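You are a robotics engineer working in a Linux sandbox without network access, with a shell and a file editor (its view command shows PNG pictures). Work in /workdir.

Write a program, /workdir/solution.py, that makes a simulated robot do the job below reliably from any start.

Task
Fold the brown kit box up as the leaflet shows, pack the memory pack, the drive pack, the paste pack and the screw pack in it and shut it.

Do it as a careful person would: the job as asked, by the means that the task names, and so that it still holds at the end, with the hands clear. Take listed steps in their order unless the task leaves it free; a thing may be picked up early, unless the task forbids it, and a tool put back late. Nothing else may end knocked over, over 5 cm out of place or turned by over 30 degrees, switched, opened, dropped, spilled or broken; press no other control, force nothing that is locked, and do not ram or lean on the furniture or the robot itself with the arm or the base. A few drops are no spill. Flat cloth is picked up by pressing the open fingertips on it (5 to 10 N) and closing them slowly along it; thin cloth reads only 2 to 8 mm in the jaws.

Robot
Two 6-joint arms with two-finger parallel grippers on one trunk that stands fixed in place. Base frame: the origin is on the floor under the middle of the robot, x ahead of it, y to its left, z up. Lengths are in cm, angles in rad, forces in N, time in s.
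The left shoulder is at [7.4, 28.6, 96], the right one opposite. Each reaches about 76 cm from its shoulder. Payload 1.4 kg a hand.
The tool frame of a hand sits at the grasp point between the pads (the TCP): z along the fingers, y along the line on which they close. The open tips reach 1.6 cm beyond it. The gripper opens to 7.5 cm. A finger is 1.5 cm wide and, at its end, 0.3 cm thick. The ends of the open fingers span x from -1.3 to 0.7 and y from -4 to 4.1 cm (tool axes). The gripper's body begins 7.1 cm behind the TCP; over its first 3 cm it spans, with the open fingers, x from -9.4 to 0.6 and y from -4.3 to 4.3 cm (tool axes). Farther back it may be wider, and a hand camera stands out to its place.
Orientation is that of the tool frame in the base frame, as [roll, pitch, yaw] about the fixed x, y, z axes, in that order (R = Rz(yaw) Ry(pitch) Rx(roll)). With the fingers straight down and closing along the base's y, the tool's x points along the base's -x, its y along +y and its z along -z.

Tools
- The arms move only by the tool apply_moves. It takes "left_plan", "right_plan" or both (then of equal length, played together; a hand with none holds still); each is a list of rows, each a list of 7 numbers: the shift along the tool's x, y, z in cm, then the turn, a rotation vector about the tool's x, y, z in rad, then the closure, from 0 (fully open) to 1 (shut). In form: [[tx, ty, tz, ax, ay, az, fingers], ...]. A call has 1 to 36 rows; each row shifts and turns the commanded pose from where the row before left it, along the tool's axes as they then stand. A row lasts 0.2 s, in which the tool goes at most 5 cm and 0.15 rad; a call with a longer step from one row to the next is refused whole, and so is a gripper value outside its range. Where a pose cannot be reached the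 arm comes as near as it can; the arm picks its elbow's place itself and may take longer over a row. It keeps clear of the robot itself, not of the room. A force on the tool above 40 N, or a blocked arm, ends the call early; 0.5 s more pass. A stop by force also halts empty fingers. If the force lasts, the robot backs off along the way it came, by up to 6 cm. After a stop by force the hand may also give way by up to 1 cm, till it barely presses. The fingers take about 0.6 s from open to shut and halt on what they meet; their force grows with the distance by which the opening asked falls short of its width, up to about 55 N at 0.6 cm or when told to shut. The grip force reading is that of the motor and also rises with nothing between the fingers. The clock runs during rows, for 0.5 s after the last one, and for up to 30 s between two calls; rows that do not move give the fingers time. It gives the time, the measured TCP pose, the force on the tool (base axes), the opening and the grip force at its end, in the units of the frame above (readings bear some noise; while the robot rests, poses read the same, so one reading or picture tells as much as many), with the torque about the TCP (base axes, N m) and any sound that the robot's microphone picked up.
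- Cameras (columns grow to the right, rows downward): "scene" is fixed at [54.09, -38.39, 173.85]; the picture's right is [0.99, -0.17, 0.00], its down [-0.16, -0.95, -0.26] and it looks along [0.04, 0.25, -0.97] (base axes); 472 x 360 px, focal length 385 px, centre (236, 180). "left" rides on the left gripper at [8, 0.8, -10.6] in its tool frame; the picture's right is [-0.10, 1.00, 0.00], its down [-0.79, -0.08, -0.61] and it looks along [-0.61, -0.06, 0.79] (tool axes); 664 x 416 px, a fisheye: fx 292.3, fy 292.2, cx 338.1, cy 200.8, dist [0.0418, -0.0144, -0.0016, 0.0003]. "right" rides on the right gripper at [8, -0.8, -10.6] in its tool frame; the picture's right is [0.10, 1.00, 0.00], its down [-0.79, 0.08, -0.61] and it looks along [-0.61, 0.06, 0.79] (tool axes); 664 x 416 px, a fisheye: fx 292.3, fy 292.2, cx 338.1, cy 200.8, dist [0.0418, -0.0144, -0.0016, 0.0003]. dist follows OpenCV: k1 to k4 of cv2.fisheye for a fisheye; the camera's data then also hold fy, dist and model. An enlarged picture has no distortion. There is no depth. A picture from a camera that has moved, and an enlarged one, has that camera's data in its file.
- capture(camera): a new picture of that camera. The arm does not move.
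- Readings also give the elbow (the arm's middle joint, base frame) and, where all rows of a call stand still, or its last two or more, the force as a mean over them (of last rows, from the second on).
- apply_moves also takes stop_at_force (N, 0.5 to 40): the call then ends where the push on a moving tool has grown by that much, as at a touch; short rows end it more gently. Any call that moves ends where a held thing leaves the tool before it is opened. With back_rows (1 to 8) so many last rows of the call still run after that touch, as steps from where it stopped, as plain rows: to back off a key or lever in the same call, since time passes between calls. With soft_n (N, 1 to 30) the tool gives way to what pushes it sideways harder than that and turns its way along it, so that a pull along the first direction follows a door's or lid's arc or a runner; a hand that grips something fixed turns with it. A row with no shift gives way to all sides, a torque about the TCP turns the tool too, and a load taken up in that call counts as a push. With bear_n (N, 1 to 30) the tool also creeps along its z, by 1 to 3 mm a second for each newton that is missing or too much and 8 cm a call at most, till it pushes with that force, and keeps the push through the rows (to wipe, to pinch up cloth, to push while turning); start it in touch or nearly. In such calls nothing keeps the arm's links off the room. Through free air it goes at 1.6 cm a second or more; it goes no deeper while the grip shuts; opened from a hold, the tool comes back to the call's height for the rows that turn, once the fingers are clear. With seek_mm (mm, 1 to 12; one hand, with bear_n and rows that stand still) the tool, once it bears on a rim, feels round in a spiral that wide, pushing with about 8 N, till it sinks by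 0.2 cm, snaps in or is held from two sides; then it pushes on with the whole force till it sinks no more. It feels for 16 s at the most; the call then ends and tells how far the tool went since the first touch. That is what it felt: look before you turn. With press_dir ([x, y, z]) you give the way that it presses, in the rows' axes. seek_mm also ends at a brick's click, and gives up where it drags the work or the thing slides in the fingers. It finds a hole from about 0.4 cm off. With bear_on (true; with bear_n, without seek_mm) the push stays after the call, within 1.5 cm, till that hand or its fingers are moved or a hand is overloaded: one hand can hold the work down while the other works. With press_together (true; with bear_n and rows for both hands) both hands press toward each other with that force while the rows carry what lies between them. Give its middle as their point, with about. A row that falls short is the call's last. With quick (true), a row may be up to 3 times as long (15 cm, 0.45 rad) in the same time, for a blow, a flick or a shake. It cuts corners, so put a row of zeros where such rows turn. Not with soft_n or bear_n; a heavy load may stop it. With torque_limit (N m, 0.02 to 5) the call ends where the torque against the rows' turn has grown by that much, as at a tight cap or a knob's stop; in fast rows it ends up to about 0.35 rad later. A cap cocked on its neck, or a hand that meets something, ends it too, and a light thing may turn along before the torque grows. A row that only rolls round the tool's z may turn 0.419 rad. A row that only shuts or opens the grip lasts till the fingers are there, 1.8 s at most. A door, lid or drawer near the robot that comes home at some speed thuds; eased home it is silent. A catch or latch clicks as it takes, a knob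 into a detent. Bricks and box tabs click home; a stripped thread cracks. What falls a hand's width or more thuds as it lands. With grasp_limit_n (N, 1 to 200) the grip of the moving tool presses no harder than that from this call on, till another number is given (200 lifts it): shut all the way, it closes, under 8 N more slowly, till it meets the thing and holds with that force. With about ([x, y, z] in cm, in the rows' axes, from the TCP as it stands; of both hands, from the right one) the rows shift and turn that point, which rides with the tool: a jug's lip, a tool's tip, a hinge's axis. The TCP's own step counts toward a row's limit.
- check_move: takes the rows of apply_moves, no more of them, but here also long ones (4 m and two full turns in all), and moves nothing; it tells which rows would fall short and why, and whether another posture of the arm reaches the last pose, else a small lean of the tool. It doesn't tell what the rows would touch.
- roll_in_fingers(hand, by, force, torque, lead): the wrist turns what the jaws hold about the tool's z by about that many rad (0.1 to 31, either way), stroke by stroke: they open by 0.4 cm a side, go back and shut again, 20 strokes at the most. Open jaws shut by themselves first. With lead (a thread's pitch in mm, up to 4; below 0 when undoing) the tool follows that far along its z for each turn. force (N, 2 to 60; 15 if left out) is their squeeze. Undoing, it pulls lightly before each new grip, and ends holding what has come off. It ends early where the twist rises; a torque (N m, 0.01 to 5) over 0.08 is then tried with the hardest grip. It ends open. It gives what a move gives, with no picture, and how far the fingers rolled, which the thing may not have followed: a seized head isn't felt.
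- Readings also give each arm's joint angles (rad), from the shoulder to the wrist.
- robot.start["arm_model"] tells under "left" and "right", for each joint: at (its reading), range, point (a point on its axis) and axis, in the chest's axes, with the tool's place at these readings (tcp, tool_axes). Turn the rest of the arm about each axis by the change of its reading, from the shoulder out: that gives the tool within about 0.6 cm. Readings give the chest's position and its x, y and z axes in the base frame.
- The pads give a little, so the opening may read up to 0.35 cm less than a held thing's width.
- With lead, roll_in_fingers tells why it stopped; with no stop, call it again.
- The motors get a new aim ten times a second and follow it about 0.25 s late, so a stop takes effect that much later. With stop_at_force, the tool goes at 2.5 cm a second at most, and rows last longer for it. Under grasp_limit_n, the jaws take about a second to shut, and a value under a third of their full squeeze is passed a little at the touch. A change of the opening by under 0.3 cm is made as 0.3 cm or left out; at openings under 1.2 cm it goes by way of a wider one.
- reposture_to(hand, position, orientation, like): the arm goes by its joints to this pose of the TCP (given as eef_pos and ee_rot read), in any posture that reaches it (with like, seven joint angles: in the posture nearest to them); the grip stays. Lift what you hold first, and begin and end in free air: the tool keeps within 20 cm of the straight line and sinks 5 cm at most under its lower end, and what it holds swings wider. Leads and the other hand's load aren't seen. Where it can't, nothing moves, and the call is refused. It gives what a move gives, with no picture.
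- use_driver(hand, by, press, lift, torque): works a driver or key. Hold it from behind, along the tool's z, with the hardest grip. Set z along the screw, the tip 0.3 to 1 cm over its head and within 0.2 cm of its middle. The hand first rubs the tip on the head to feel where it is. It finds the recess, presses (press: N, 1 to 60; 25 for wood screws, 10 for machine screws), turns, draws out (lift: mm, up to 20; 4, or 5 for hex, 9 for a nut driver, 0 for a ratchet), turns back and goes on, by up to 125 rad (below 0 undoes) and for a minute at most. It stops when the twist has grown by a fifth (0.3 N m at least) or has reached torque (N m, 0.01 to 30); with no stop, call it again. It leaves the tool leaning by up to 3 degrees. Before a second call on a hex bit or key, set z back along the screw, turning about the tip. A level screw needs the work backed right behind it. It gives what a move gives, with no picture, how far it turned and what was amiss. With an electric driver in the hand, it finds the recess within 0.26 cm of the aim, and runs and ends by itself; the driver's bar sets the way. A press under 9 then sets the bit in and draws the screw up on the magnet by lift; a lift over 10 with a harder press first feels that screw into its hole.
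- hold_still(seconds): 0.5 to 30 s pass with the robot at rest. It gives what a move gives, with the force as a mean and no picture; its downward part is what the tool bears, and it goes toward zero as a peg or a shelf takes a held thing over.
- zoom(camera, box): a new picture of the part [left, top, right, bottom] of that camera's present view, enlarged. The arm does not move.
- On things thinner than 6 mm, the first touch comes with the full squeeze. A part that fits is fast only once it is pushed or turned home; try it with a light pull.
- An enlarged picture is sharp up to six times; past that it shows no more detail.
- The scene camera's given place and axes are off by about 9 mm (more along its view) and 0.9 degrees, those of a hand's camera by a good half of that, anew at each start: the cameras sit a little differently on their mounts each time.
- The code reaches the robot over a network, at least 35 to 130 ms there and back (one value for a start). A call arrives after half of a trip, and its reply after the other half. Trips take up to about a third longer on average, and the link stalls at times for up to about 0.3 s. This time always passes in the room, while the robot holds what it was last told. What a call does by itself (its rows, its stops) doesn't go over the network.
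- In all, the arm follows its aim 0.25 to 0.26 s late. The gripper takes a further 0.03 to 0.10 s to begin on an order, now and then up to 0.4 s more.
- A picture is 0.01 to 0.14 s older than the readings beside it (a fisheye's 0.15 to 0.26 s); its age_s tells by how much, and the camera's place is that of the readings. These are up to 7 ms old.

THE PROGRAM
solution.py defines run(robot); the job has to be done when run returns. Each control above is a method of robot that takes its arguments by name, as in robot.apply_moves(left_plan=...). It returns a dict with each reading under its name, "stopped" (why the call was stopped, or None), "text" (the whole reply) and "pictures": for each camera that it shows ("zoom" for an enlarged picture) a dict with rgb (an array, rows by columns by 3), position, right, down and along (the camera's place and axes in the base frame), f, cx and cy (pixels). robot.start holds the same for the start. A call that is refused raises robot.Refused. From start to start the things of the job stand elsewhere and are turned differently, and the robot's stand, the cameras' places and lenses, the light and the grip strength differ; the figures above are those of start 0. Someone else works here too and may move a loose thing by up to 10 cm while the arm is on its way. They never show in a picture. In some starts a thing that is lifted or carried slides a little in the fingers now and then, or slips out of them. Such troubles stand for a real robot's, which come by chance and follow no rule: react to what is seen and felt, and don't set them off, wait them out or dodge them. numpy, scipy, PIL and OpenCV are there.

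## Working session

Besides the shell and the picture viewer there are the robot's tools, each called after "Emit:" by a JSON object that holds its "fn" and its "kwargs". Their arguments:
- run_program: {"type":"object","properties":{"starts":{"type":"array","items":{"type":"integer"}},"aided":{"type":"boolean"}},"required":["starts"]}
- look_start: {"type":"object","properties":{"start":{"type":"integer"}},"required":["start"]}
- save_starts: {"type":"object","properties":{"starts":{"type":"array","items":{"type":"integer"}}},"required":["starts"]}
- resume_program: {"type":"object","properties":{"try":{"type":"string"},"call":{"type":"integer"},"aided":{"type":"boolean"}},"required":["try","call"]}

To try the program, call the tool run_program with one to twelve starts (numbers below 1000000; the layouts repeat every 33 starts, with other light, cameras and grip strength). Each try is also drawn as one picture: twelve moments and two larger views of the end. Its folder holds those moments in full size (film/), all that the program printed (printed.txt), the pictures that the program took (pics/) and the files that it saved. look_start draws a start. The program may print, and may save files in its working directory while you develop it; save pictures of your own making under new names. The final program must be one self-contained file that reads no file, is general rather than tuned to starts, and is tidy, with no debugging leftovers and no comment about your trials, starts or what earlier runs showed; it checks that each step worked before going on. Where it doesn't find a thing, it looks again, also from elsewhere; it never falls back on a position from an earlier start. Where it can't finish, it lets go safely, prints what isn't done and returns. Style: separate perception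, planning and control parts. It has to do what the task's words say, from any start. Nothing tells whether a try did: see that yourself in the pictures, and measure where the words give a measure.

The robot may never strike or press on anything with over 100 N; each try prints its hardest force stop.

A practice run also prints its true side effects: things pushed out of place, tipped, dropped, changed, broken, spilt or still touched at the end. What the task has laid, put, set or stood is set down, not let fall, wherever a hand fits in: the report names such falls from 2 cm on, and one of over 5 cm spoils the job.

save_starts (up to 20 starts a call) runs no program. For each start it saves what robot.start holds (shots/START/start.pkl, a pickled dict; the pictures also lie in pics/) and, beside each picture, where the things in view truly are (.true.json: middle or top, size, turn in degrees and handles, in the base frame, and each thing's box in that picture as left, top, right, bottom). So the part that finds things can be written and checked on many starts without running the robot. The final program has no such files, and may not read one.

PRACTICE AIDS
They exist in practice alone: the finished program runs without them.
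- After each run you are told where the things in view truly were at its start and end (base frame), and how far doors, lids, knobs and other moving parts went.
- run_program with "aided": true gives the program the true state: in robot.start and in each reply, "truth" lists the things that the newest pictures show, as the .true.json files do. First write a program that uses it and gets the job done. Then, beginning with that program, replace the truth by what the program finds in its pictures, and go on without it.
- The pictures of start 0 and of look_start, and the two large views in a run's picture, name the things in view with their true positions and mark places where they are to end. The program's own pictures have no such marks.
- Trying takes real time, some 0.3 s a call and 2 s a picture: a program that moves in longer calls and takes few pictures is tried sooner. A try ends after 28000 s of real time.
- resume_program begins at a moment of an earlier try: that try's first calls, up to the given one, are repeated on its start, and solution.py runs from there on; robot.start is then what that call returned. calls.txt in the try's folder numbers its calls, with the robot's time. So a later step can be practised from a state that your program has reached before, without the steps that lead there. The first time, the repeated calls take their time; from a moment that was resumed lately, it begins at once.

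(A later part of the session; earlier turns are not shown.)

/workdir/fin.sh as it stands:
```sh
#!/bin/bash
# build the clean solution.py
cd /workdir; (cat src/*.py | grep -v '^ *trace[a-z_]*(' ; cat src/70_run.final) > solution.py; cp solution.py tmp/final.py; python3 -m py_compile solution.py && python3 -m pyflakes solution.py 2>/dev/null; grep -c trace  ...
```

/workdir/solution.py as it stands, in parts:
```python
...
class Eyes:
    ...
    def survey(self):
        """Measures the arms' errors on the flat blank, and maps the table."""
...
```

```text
truly, at the end (base frame, cm): brown kit box middle [41.4, 15.9, 74.1], turned -41.0 degrees; brown kit box inside top [41.5, 16.0, 74.3], turned -41.0 degrees; paste pack middle [40.1, 13.7, 75.2], turned 139.0 degrees; screw pack middle [40.6, 14.2, 77.0], turned -41.0 degrees; brown kit box left lid wing middle [35.3, 21.8, 77.3], turned to 97.4 degrees (shut 90.0, open 0.0); brown kit box left side middle [34.6, 21.9, 76.6], turned to 90.5 degrees (shut 90.0, open 0.0); brown kit box left back ear middle [40.4, 24.5, 76.5], turned to 89.4 degrees (shut 90.0, open 0.0); brown kit box lid middle [41.9, 16.4, 79.0], turned to 91.9 degrees (shut 90.0, open 0.0); brown kit box back wall middle [45.6, 20.6, 76.6], turned to 87.3 degrees (shut 90.0, open 0.0); brown kit box wall top middle [37.6, 11.5, 79.0], turned to 82.4 degrees (shut 90.0, open 0.0); brown kit box lid flap middle [38.1, 12.1, 77.1], turned to 87.7 degrees (shut 90.0, open 0.0); brown kit box inner wall middle [37.8, 11.7, 76.7], turned to 96.6 degrees (shut 90.0, open 0.0); brown kit box front wall middle [37.4, 11.2, 76.6], turned to 89.4 degrees (shut 90.0, open 0.0); goods tray middle [45.0, -13.6, 74.6], turned -155.0 degrees; yellow cloth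 middle [59.3, -48.7, 75.8], its own corners [[47.8, -50.2, 74.2], [58.0, -48.2, 74.1], [64.5, -40.9, 74.6], [55.5, -53.9, 74.2]], 22% lying open; brown kit box right lid wing middle [48.0, 10.6, 77.3], turned to 98.9 degrees (shut 90.0, open 0.0)
truly, parts that move: brown kit box right front ear turns from 90 (shut) to 0 (open) degrees: -0 at the start, -27.9 to 154.9 on the way, 89.6 at the end; brown kit box inner wall turns from 90 (shut) to 0 (open) degrees: -0 at the start, -0 to 101.9 on the way, 96.6 at the end; brown kit box right side turns from 90 (shut) to 0 (open) degrees: 0 at the start, 0 to 146.7 on the way, 90 at the end; brown kit box wall top turns from 90 (shut) to 0 (open) degrees: -0 at the start, -0.1 to 88.5 on the way, 82.4 at the end; brown kit box front wall turns from 90 (shut) to 0 (open) degrees: -0 at the start, -0 to 90.7 on the way, 89.4 at the end; brown kit box right back ear turns from 90 (shut) to 0 (open) degrees: 0 at the start, -27.9 to 153.7 on the way, 89.4 at the end; brown kit box left front ear turns from 90 (shut) to 0 (open) degrees: -0 at the start, -20.4 to 150.7 on the way, 89.6 at the end; brown kit box back wall turns from 90 (shut) to 0 (open) degrees: -0 at the start, -1.7 to 87.3 on the way, 87.3 at the end
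The box is folded, packed and shut.

start 39: the program ran to its end; ended at 163 s after 81 calls; force stops 0; side effects: none; picture: runs/076_start39/film.png
truly, at the start (base frame, cm): brown kit box middle [51.1, 23.6, 74.1], turned -104.0 degrees; memory pack middle [43.8, -7.6, 75.2], turned -19.0 degrees; brown kit box inside top [51.3, 23.5, 74.3], turned -104.0 degrees; drive pack middle [46.1, -1.0, 75.2], turned -19.0 degrees; paste pack middle [41.6, -14.2, 75.3], turned -19.0 degrees; screw pack middle [39.4, -20.6, 75.3], turned -19.0 degrees; brown kit box right front ear middle [39.8, 14.5, 74.1], turned to -0.0 degrees (shut 90.0, open 0.0); brown kit box inner wall middle [37.5, 27.0, 74.1], turned to -0.0 degrees (shut 90.0, open 0.0); brown kit box wall top middle [40.1, 26.3, 74.1], turned to -0.0 degrees (shut 90.0, open 0.0); brown kit box front wall middle [42.8, 25.6, 74.1], turned to -0.0 degrees (shut 90.0, open 0.0); brown kit box right side middle [48.3, 12.4, 74.1], turned to 0.0 degrees (shut 90.0, open 0.0); brown kit box left front ear middle [45.4, 36.9, 74.1], turned to -0.0 degrees (shut 90.0, open 0.0); yellow cloth middle [59.3, -48.7, 75.8], its own corners [[47.8, -50.2, 74.2], [58.0, -48.2, 74.1], [64.5, -40.9, 74.6], [55.5, -53.9, 74.2]], 22% lying open; brown kit box right back ear middle [56.6, 10.3, 74.1], turned to 0.0 degrees (shut 90.0, open 0.0); brown kit box left side middle [53.9, 34.8, 74.1], turned to 0.0 degrees (shut 90.0, open 0.0); brown kit box back wall middle [59.4, 21.5, 74.1], turned to -0.0 degrees (shut 90.0, open 0.0)
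truly, at the end (base frame, cm): brown kit box middle [51.1, 23.6, 74.1], turned -104.0 degrees; memory pack middle [43.8, -7.6, 75.2], turned -19.0 degrees; brown kit box inside top [51.3, 23.5, 74.3], turned -104.0 degrees; drive pack middle [46.1, -1.0, 75.2], turned -19.0 degrees; paste pack middle [41.6, -14.2, 75.3], turned -19.0 degrees; screw pack middle [39.4, -20.6, 75.3], turned -19.0 degrees; brown kit box inner wall middle [37.5, 27.0, 74.1], turned to -0.0 degrees (shut 90.0, open 0.0); brown kit box wall top middle [40.1, 26.3, 74.1], turned to -0.0 degrees (shut 90.0, open 0.0); brown kit box left front ear middle [45.4, 36.9, 74.1], turned to -0.0 degrees (shut 90.0, open 0.0); brown kit box front wall middle [42.8, 25.6, 74.1], turned to -0.0 degrees (shut 90.0, open 0.0); brown kit box left side middle [53.9, 34.8, 74.1], turned to 0.0 degrees (shut 90.0, open 0.0); brown kit box right front ear middle [39.8, 14.5, 74.1], turned to -0.0 degrees (shut 90.0, open 0.0); goods tray middle [42.7, -10.9, 74.6], turned -19.0 degrees; yellow cloth middle [59.3, -48.7, 75.8], its own corners [[47.8, -50.2, 74.2], [58.0, -48.2, 74.1], [64.5, -40.9, 74.6], [55.5, -53.9, 74.2]], 22% lying open; brown kit box right side middle [48.3, 12.4, 74.1], turned to 0.0 degrees (shut 90.0, open 0.0); brown kit box left back ear middle [62.1, 32.7, 74.1], turned to 0.0 degrees (shut 90.0, open 0.0)
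truly, parts that move: brown kit box right front ear turns from 90 (shut) to 0 (open) degrees: -0 at the start, -0 to -0 on the way, -0 at the end; brown kit box inner wall turns from 90 (shut) to 0 (open) degrees: -0 at the start, -0 to -0 on the way, -0 at the end; brown kit box wall top turns from 90 (shut) to 0 (open) degrees: -0 at the start, -0 to -0 on the way, -0 at the end; brown kit box front wall turns from 90 (shut) to 0 (open) degrees: -0 at the start, -0 to -0 on the way, -0 at the end; brown kit box right side turns from 90 (shut) to 0 (open) degrees: 0 at the start, 0 to 0 on the way, 0 at the end; brown kit box left front ear turns from 90 (shut) to 0 (open) degrees: -0 at the start, -0 to -0 on the way, -0 at the end; brown kit box right back ear turns from 90 (shut) to 0 (open) degrees: 0 at the start, 0 to 0 on the way, 0 at the end; brown kit box left side turns from 90 (shut) to 0 (open) degrees: 0 at the start, 0 to 0 on the way, 0 at the end
Stopped: the box was lost from sight. Not done: fold the box, pack it, shut it, put the tray back.

start 46: the program ran to its end; ended at 1725 s after 925 calls; force stops 0; side effects: none; picture: runs/076_start46/film.png
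truly, at the start (base frame, cm): brown kit box middle [33.3, 13.7, 74.1], turned -19.0 degrees; memory pack middle [58.7, 3.7, 75.2], turned -29.0 degrees; brown kit box inside top [33.4, 13.9, 74.3], turned -19.0 degrees; drive pack middle [62.1, 9.9, 75.2], turned -29.0 degrees; paste pack middle [55.4, -2.4, 75.3], turned -29.0 degrees; screw pack middle [52.1, -8.3, 75.3], turned -29.0 degrees; brown kit box back wall middle [36.2, 21.8, 74.1], turned to -0.0 degrees (shut 90.0, open 0.0); brown kit box inner wall middle [28.7, 0.5, 74.1], turned to -0.0 degrees (shut 90.0, open 0.0); brown kit box left back ear middle [25.3, 25.6, 74.1], turned to 0.0 degrees (shut 90.0, open 0.0); brown kit box lid middle [38.8, 29.4, 74.1], turned to -0.0 degrees (shut 90.0, open 0.0); brown kit box wall top middle [29.6, 3.0, 74.1], turned to -0.0 degrees (shut 90.0, open 0.0); brown kit box left lid wing middle [29.1, 33.1, 74.1], turned to 0.0 degrees (shut 90.0, open 0.0); brown kit box right front ear middle [41.3, 1.6, 74.1], turned to -0.0 degrees (shut 90.0, open 0.0); brown kit box left side middle [22.4, 17.5, 74.1], turned to 0.0 degrees (shut 90.0, open 0.0); brown kit box front wall middle [30.5, 5.6, 74.1], turned to -0.0 degrees (shut 90.0, open 0.0); brown kit box right back ear middle [47.0, 17.9, 74.1], turned to 0.0 degrees (shut 90.0, open 0.0)
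truly, at the end (base frame, cm): brown kit box middle [37.7, 10.8, 74.1], turned -32.0 degrees; memory pack middle [38.7, 13.0, 75.1], turned -32.0 degrees; brown kit box inside top [37.8, 10.9, 74.3], turned -32.0 degrees; drive pack middle [39.3, 12.8, 76.8], turned -32.0 degrees; paste pack middle [37.0, 8.6, 75.2], turned -32.0 degrees; brown kit box left back ear middle [35.3, 19.1, 76.5], turned to 89.4 degrees (shut 90.0, open 0.0); brown kit box left lid wing middle [30.8, 15.4, 77.7], turned to 102.0 degrees (shut 90.0, open 0.0); brown kit box left side middle [29.9, 15.6, 76.6], turned to 90.4 degrees (shut 90.0, open 0.0); brown kit box back wall middle [41.0, 16.1, 76.6], turned to 87.0 degrees (shut 90.0, open 0.0); brown kit box lid middle [38.1, 11.4, 79.4], turned to 88.3 degrees (shut 90.0, open 0.0); brown kit box right back ear middle [46.2, 12.4, 76.5], turned to 89.4 degrees (shut 90.0, open 0.0); brown kit box lid flap middle [35.1, 6.5, 77.9], turned to 90.4 degrees (shut 90.0, open 0.0); brown kit box wall top middle [34.6, 5.8, 79.0], turned to 81.7 degrees (shut 90.0, open 0.0); brown kit box inner wall middle [34.8, 6.1, 76.7], turned to 97.4 degrees (shut 90.0, open 0.0); brown kit box front wall middle [34.5, 5.5, 76.6], turned to 89.5 degrees (shut 90.0, open 0.0); brown kit box right lid wing middle [45.3, 6.6, 77.7], turned to 91.3 degrees (shut 90.0, open 0.0)
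truly, parts that move: brown kit box back wall turns from 90 (shut) to 0 (open) degrees: -0 at the start, -2.2 to 87 on the way, 87 at the end; brown kit box inner wall turns from 90 (shut) to 0 (open) degrees: -0 at the start, -0 to 108.2 on the way, 97.4 at the end; brown kit box left back ear turns from 90 (shut) to 0 (open) degrees: 0 at the start, -20.1 to 149.3 on the way, 89.4 at the end; brown kit box lid turns from 90 (shut) to 0 (open) degrees: -0 at the start, -0 to 88.3 on the way, 88.3 at the end; brown kit box wall top turns from 90 (shut) to 0 (open) degrees: -0 at the start, -0 to 97.6 on the way, 81.7 at the end; brown kit box left lid wing turns from 90 (shut) to 0 (open) degrees: 0 at the start, 0 to 172 on the way, 102 at the end; brown kit box right front ear turns from 90 (shut) to 0 (open) degrees: -0 at the start, -25.8 to 155.1 on the way, 89.6 at the end; brown kit box left side turns from 90 (shut) to 0 (open) degrees: 0 at the start, -0.6 to 143.3 on the way, 90.4 at the end
The box is folded, packed and shut.

start 53: the program ran to its end; ended at 1867 s after 997 calls; force stops 0; side effects: none; picture: runs/076_start53/film.png
truly, at the start (base frame, cm): brown kit box middle [39.0, 14.3, 74.1], turned -50.0 degrees; memory pack middle [58.3, -4.3, 75.2], turned -43.0 degrees; brown kit box inside top [39.2, 14.4, 74.3], turned -50.0 degrees; drive pack middle [63.1, 0.8, 75.2], turned -43.0 degrees; paste pack middle [53.5, -9.4, 75.3], turned -43.0 degrees; screw pack middle [48.9, -14.3, 75.3], turned -43.0 degrees; brown kit box left back ear middle [38.0, 28.6, 74.1], turned to 0.0 degrees (shut 90.0, open 0.0); brown kit box left side middle [31.5, 23.1, 74.1], turned to 0.0 degrees (shut 90.0, open 0.0);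 brown kit box back wall middle [45.6, 19.9, 74.1], turned to -0.0 degrees (shut 90.0, open 0.0); brown kit box left lid wing middle [45.1, 33.2, 74.1], turned to 0.0 degrees (shut 90.0, open 0.0); brown kit box lid middle [51.7, 25.1, 74.1], turned to -0.0 degrees (shut 90.0, open 0.0); brown kit box left front ear middle [24.9, 17.4, 74.1], turned to -0.0 degrees (shut 90.0, open 0.0); brown kit box front wall middle [32.5, 8.8, 74.1], turned to -0.0 degrees (shut 90.0, open 0.0); brown kit box wall top middle [30.4, 7.0, 74.1], turned to -0.0 degrees (shut 90.0, open 0.0); brown kit box right back ear middle [53.0, 11.1, 74.1], turned to 0.0 degrees (shut 90.0, open 0.0); brown kit box right side middle [46.5, 5.5, 74.1], turned to 0.0 degrees (shut 90.0, open 0.0)
truly, at the end (base frame, cm): brown kit box middle [39.7, 5.2, 74.1], turned -34.0 degrees; memory pack middle [41.3, 7.4, 75.1], turned -35.0 degrees; brown kit box inside top [39.8, 5.3, 74.3], turned -34.0 degrees; drive pack middle [41.9, 6.9, 76.8], turned -35.0 degrees; paste pack middle [38.2, 3.2, 75.2], turned -35.0 degrees; brown kit box left lid wing middle [32.9, 10.3, 77.2], turned to 96.8 degrees (shut 90.0, open 0.0); brown kit box left side middle [32.1, 10.3, 76.6], turned to 90.3 degrees (shut 90.0, open 0.0); brown kit box back wall middle [43.2, 10.4, 76.6], turned to 87.4 degrees (shut 90.0, open 0.0); brown kit box lid middle [40.1, 5.8, 79.0], turned to 92.5 degrees (shut 90.0, open 0.0); brown kit box right back ear middle [48.3, 6.4, 76.5], turned to 89.4 degrees (shut 90.0, open 0.0); brown kit box wall top middle [36.4, 0.4, 79.0], turned to 81.7 degrees (shut 90.0, open 0.0); brown kit box lid flap middle [36.8, 1.0, 77.0], turned to 87.1 degrees (shut 90.0, open 0.0); brown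 kit box inner wall middle [36.6, 0.7, 76.7], turned to 97.3 degrees (shut 90.0, open 0.0); brown kit box front wall middle [36.2, 0.1, 76.6], turned to 89.5 degrees (shut 90.0, open 0.0); brown kit box right lid wing middle [46.8, 0.9, 77.2], turned to 101.2 degrees (shut 90.0, open 0.0); goods tray middle [55.9, -6.8, 74.6], turned -43.0 degrees
truly, parts that move: brown kit box left back ear turns from 90 (shut) to 0 (open) degrees: 0 at the start, -18.8 to 152.5 on the way, 89.4 at the end; brown kit box left side turns from 90 (shut) to 0 (open) degrees: 0 at the start, 0 to 142.9 on the way, 90.3 at the end; brown kit box back wall turns from 90 (shut) to 0 (open) degrees: -0 at the start, -1.6 to 87.4 on the way, 87.4 at the end; brown kit box left lid wing turns from 90 (shut) to 0 (open) degrees: 0 at the start, 0 to 172 on the way, 96.8 at the end; brown kit box lid turns from 90 (shut) to 0 (open) degrees: -0 at the start, -0 to 92.5 on the way, 92.5 at the end; brown kit box left front ear turns from 90 (shut) to 0 (open) degrees: -0 at the start, -18.8 to 156.1 on the way, 89.6 at the end; brown kit box front wall turns from 90 (shut) to 0 (open) degrees: -0 at the start, -0 to 91.6 on the way, 89.5 at the end; brown kit box wall top turns from 90 (shut) to 0 (open) degrees: -0 at the start, -0 to 97.9 on the way, 81.7 at the end
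The box is folded, packed and shut.
```

View /workdir/runs/076_start39/film.png

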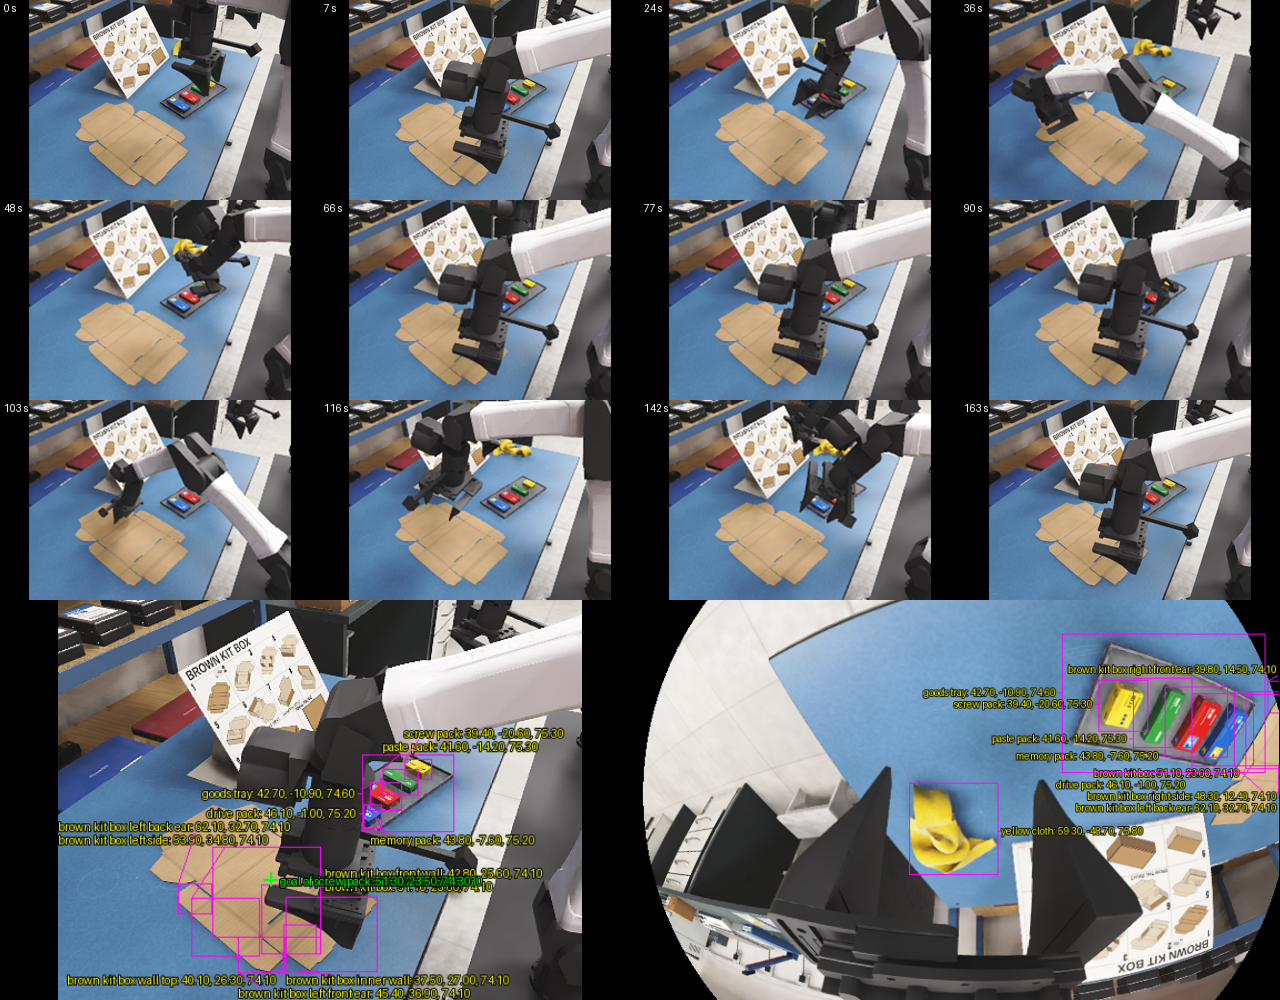

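View /workdir/runs/076_start46/film.png

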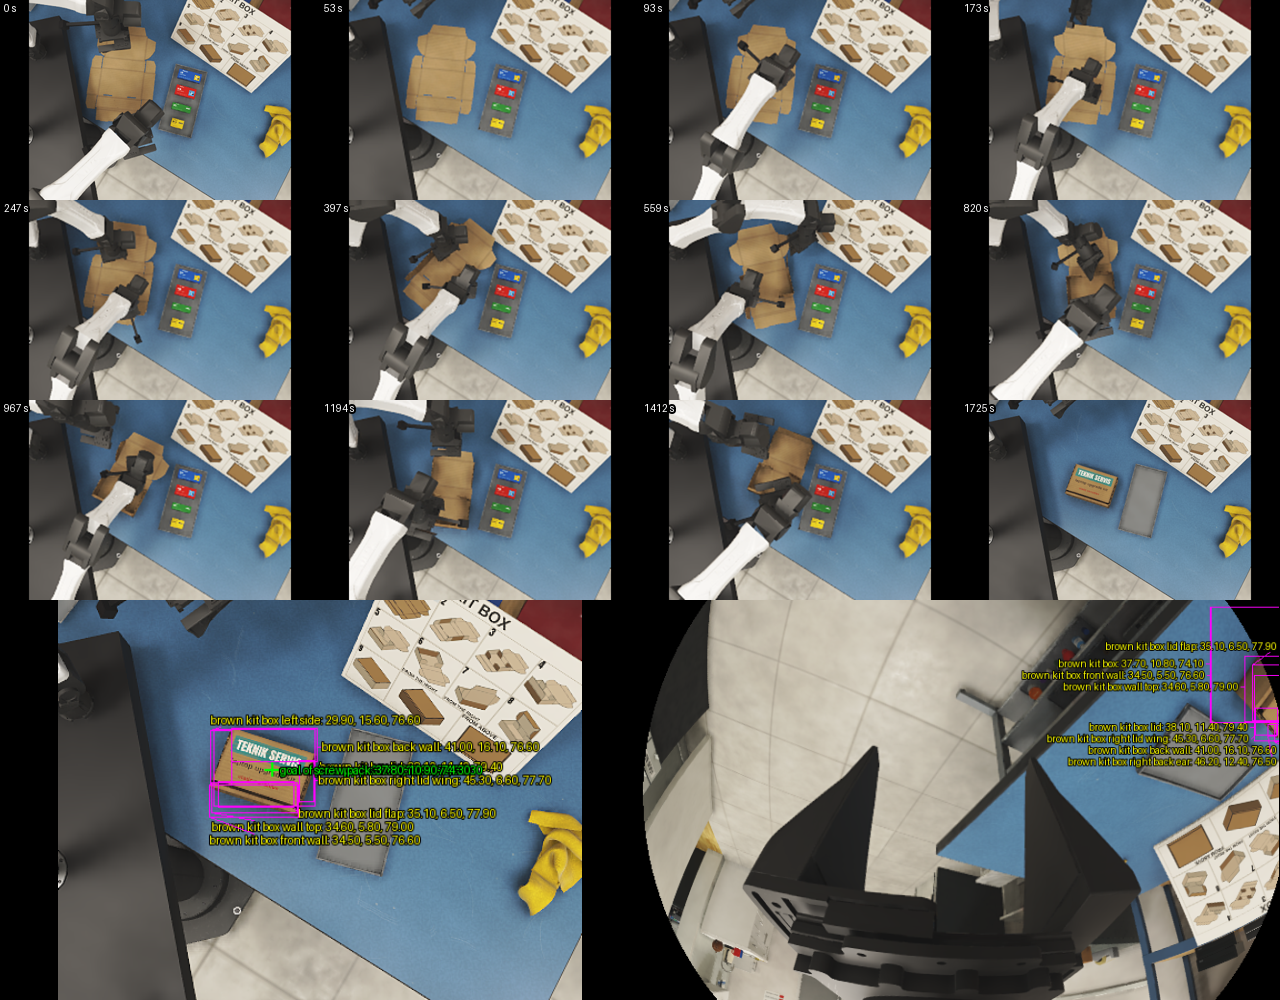

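```bash
cd /workdir; cp solution.py tmp/clean_076.py
ls runs/076_start39/pics | tr '\n' ' '; cut -c1-110 runs/076_start39/calls.txt | awk '{printf "%s %s %s | ",$1,$2,$3}' | cut -c1-2500
```

```text
000_left.json 000_left.png 000_right.json 000_right.png 000_scene.json 000_scene.png 005_scene.json 005_scene.png 006_zoom.json 006_zoom.png 010_left.json 010_left.png 013_left.json 013_left.png 017_left.json 017_left.png 021_left.json 021_left.png 025_left.json 025_left.png 028_left.json 028_left.png 032_left.json 032_left.png 036_left.json 036_left.png 041_right.json 041_right.png 044_right.json 044_right.png 048_right.json 048_right.png 052_right.json 052_right.png 056_right.json 056_right.png 059_right.json 059_right.png 063_right.json 063_right.png 066_right.json 066_right.png 067_zoom.json 067_zoom.png 074_left.json 074_left.png 079_left.json 079_left.png 080_right.json 080_right.png 085_left.json 085_left.png 086_right.json 086_right.png 091_left.json 091_left.png 092_right.json 092_right.png 097_left.json 097_left.png 098_right.json 098_right.png 1 2.1 s | 2 5.4 s | 3 6.5 s | 4 6.6 s | 5 8.6 s | 6 15.9 s | 7 17.0 s | 8 17.2 s | 9 19.5 s | 10 20.6 s | 11 20.8 s | 12 24.0 s | 13 25.1 s | 14 25.2 s | 15 28.9 s | 16 30.1 s | 17 30.2 s | 18 35.9 s | 19 37.0 s | 20 37.2 s | 21 39.7 s | 22 40.8 s | 23 41.0 s | 24 44.3 s | 25 45.4 s | 26 45.6 s | 27 47.9 s | 28 49.0 s | 29 49.1 s | 30 51.8 s | 31 58.9 s | 32 60.0 s | 33 60.2 s | 34 62.3 s | 35 63.4 s | 36 63.5 s | 37 66.4 s | 38 67.6 s | 39 67.7 s | 40 71.0 s | 41 72.2 s | 42 72.3 s | 43 76.3 s | 44 77.4 s | 45 77.5 s | 46 79.8 s | 47 81.1 s | 48 81.3 s | 49 83.8 s | 50 84.9 s | 51 85.0 s | 52 86.6 s | 53 87.7 s | 54 87.9 s | 55 89.5 s | 56 96.8 s | 57 101.8 s | 58 103.0 s | 59 103.2 s | 60 105.8 s | 61 109.6 s | 62 110.8 s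 | 63 110.9 s | 64 111.2 s | 65 115.7 s | 66 117.7 s | 67 118.9 s | 68 119.0 s | 69 119.2 s | 70 126.8 s | 71 129.1 s | 72 130.4 s | 73 130.5 s | 74 130.7 s | 75 141.9 s | 76 143.1 s | 77 144.3 s | 78 144.4 s | 79 144.6 s | 80 158.8 s | 81 162.6 s | 
```

```bash
cd /workdir/runs/076_start39/pics; python3 -c "
import cv2,numpy as np
n=['000_left','000_right','005_scene','010_left','021_left','044_right','074_left','079_left','080_right']
im=[cv2.resize(cv2.imread(k+'.png'),(442,277)) for k in n]
cv2.imwrite('/workdir/tmp/a.png',np.vstack([np.hstack(im[i:i+3]) for i in (0,3,6)]))"
```

```text
(no output)
```

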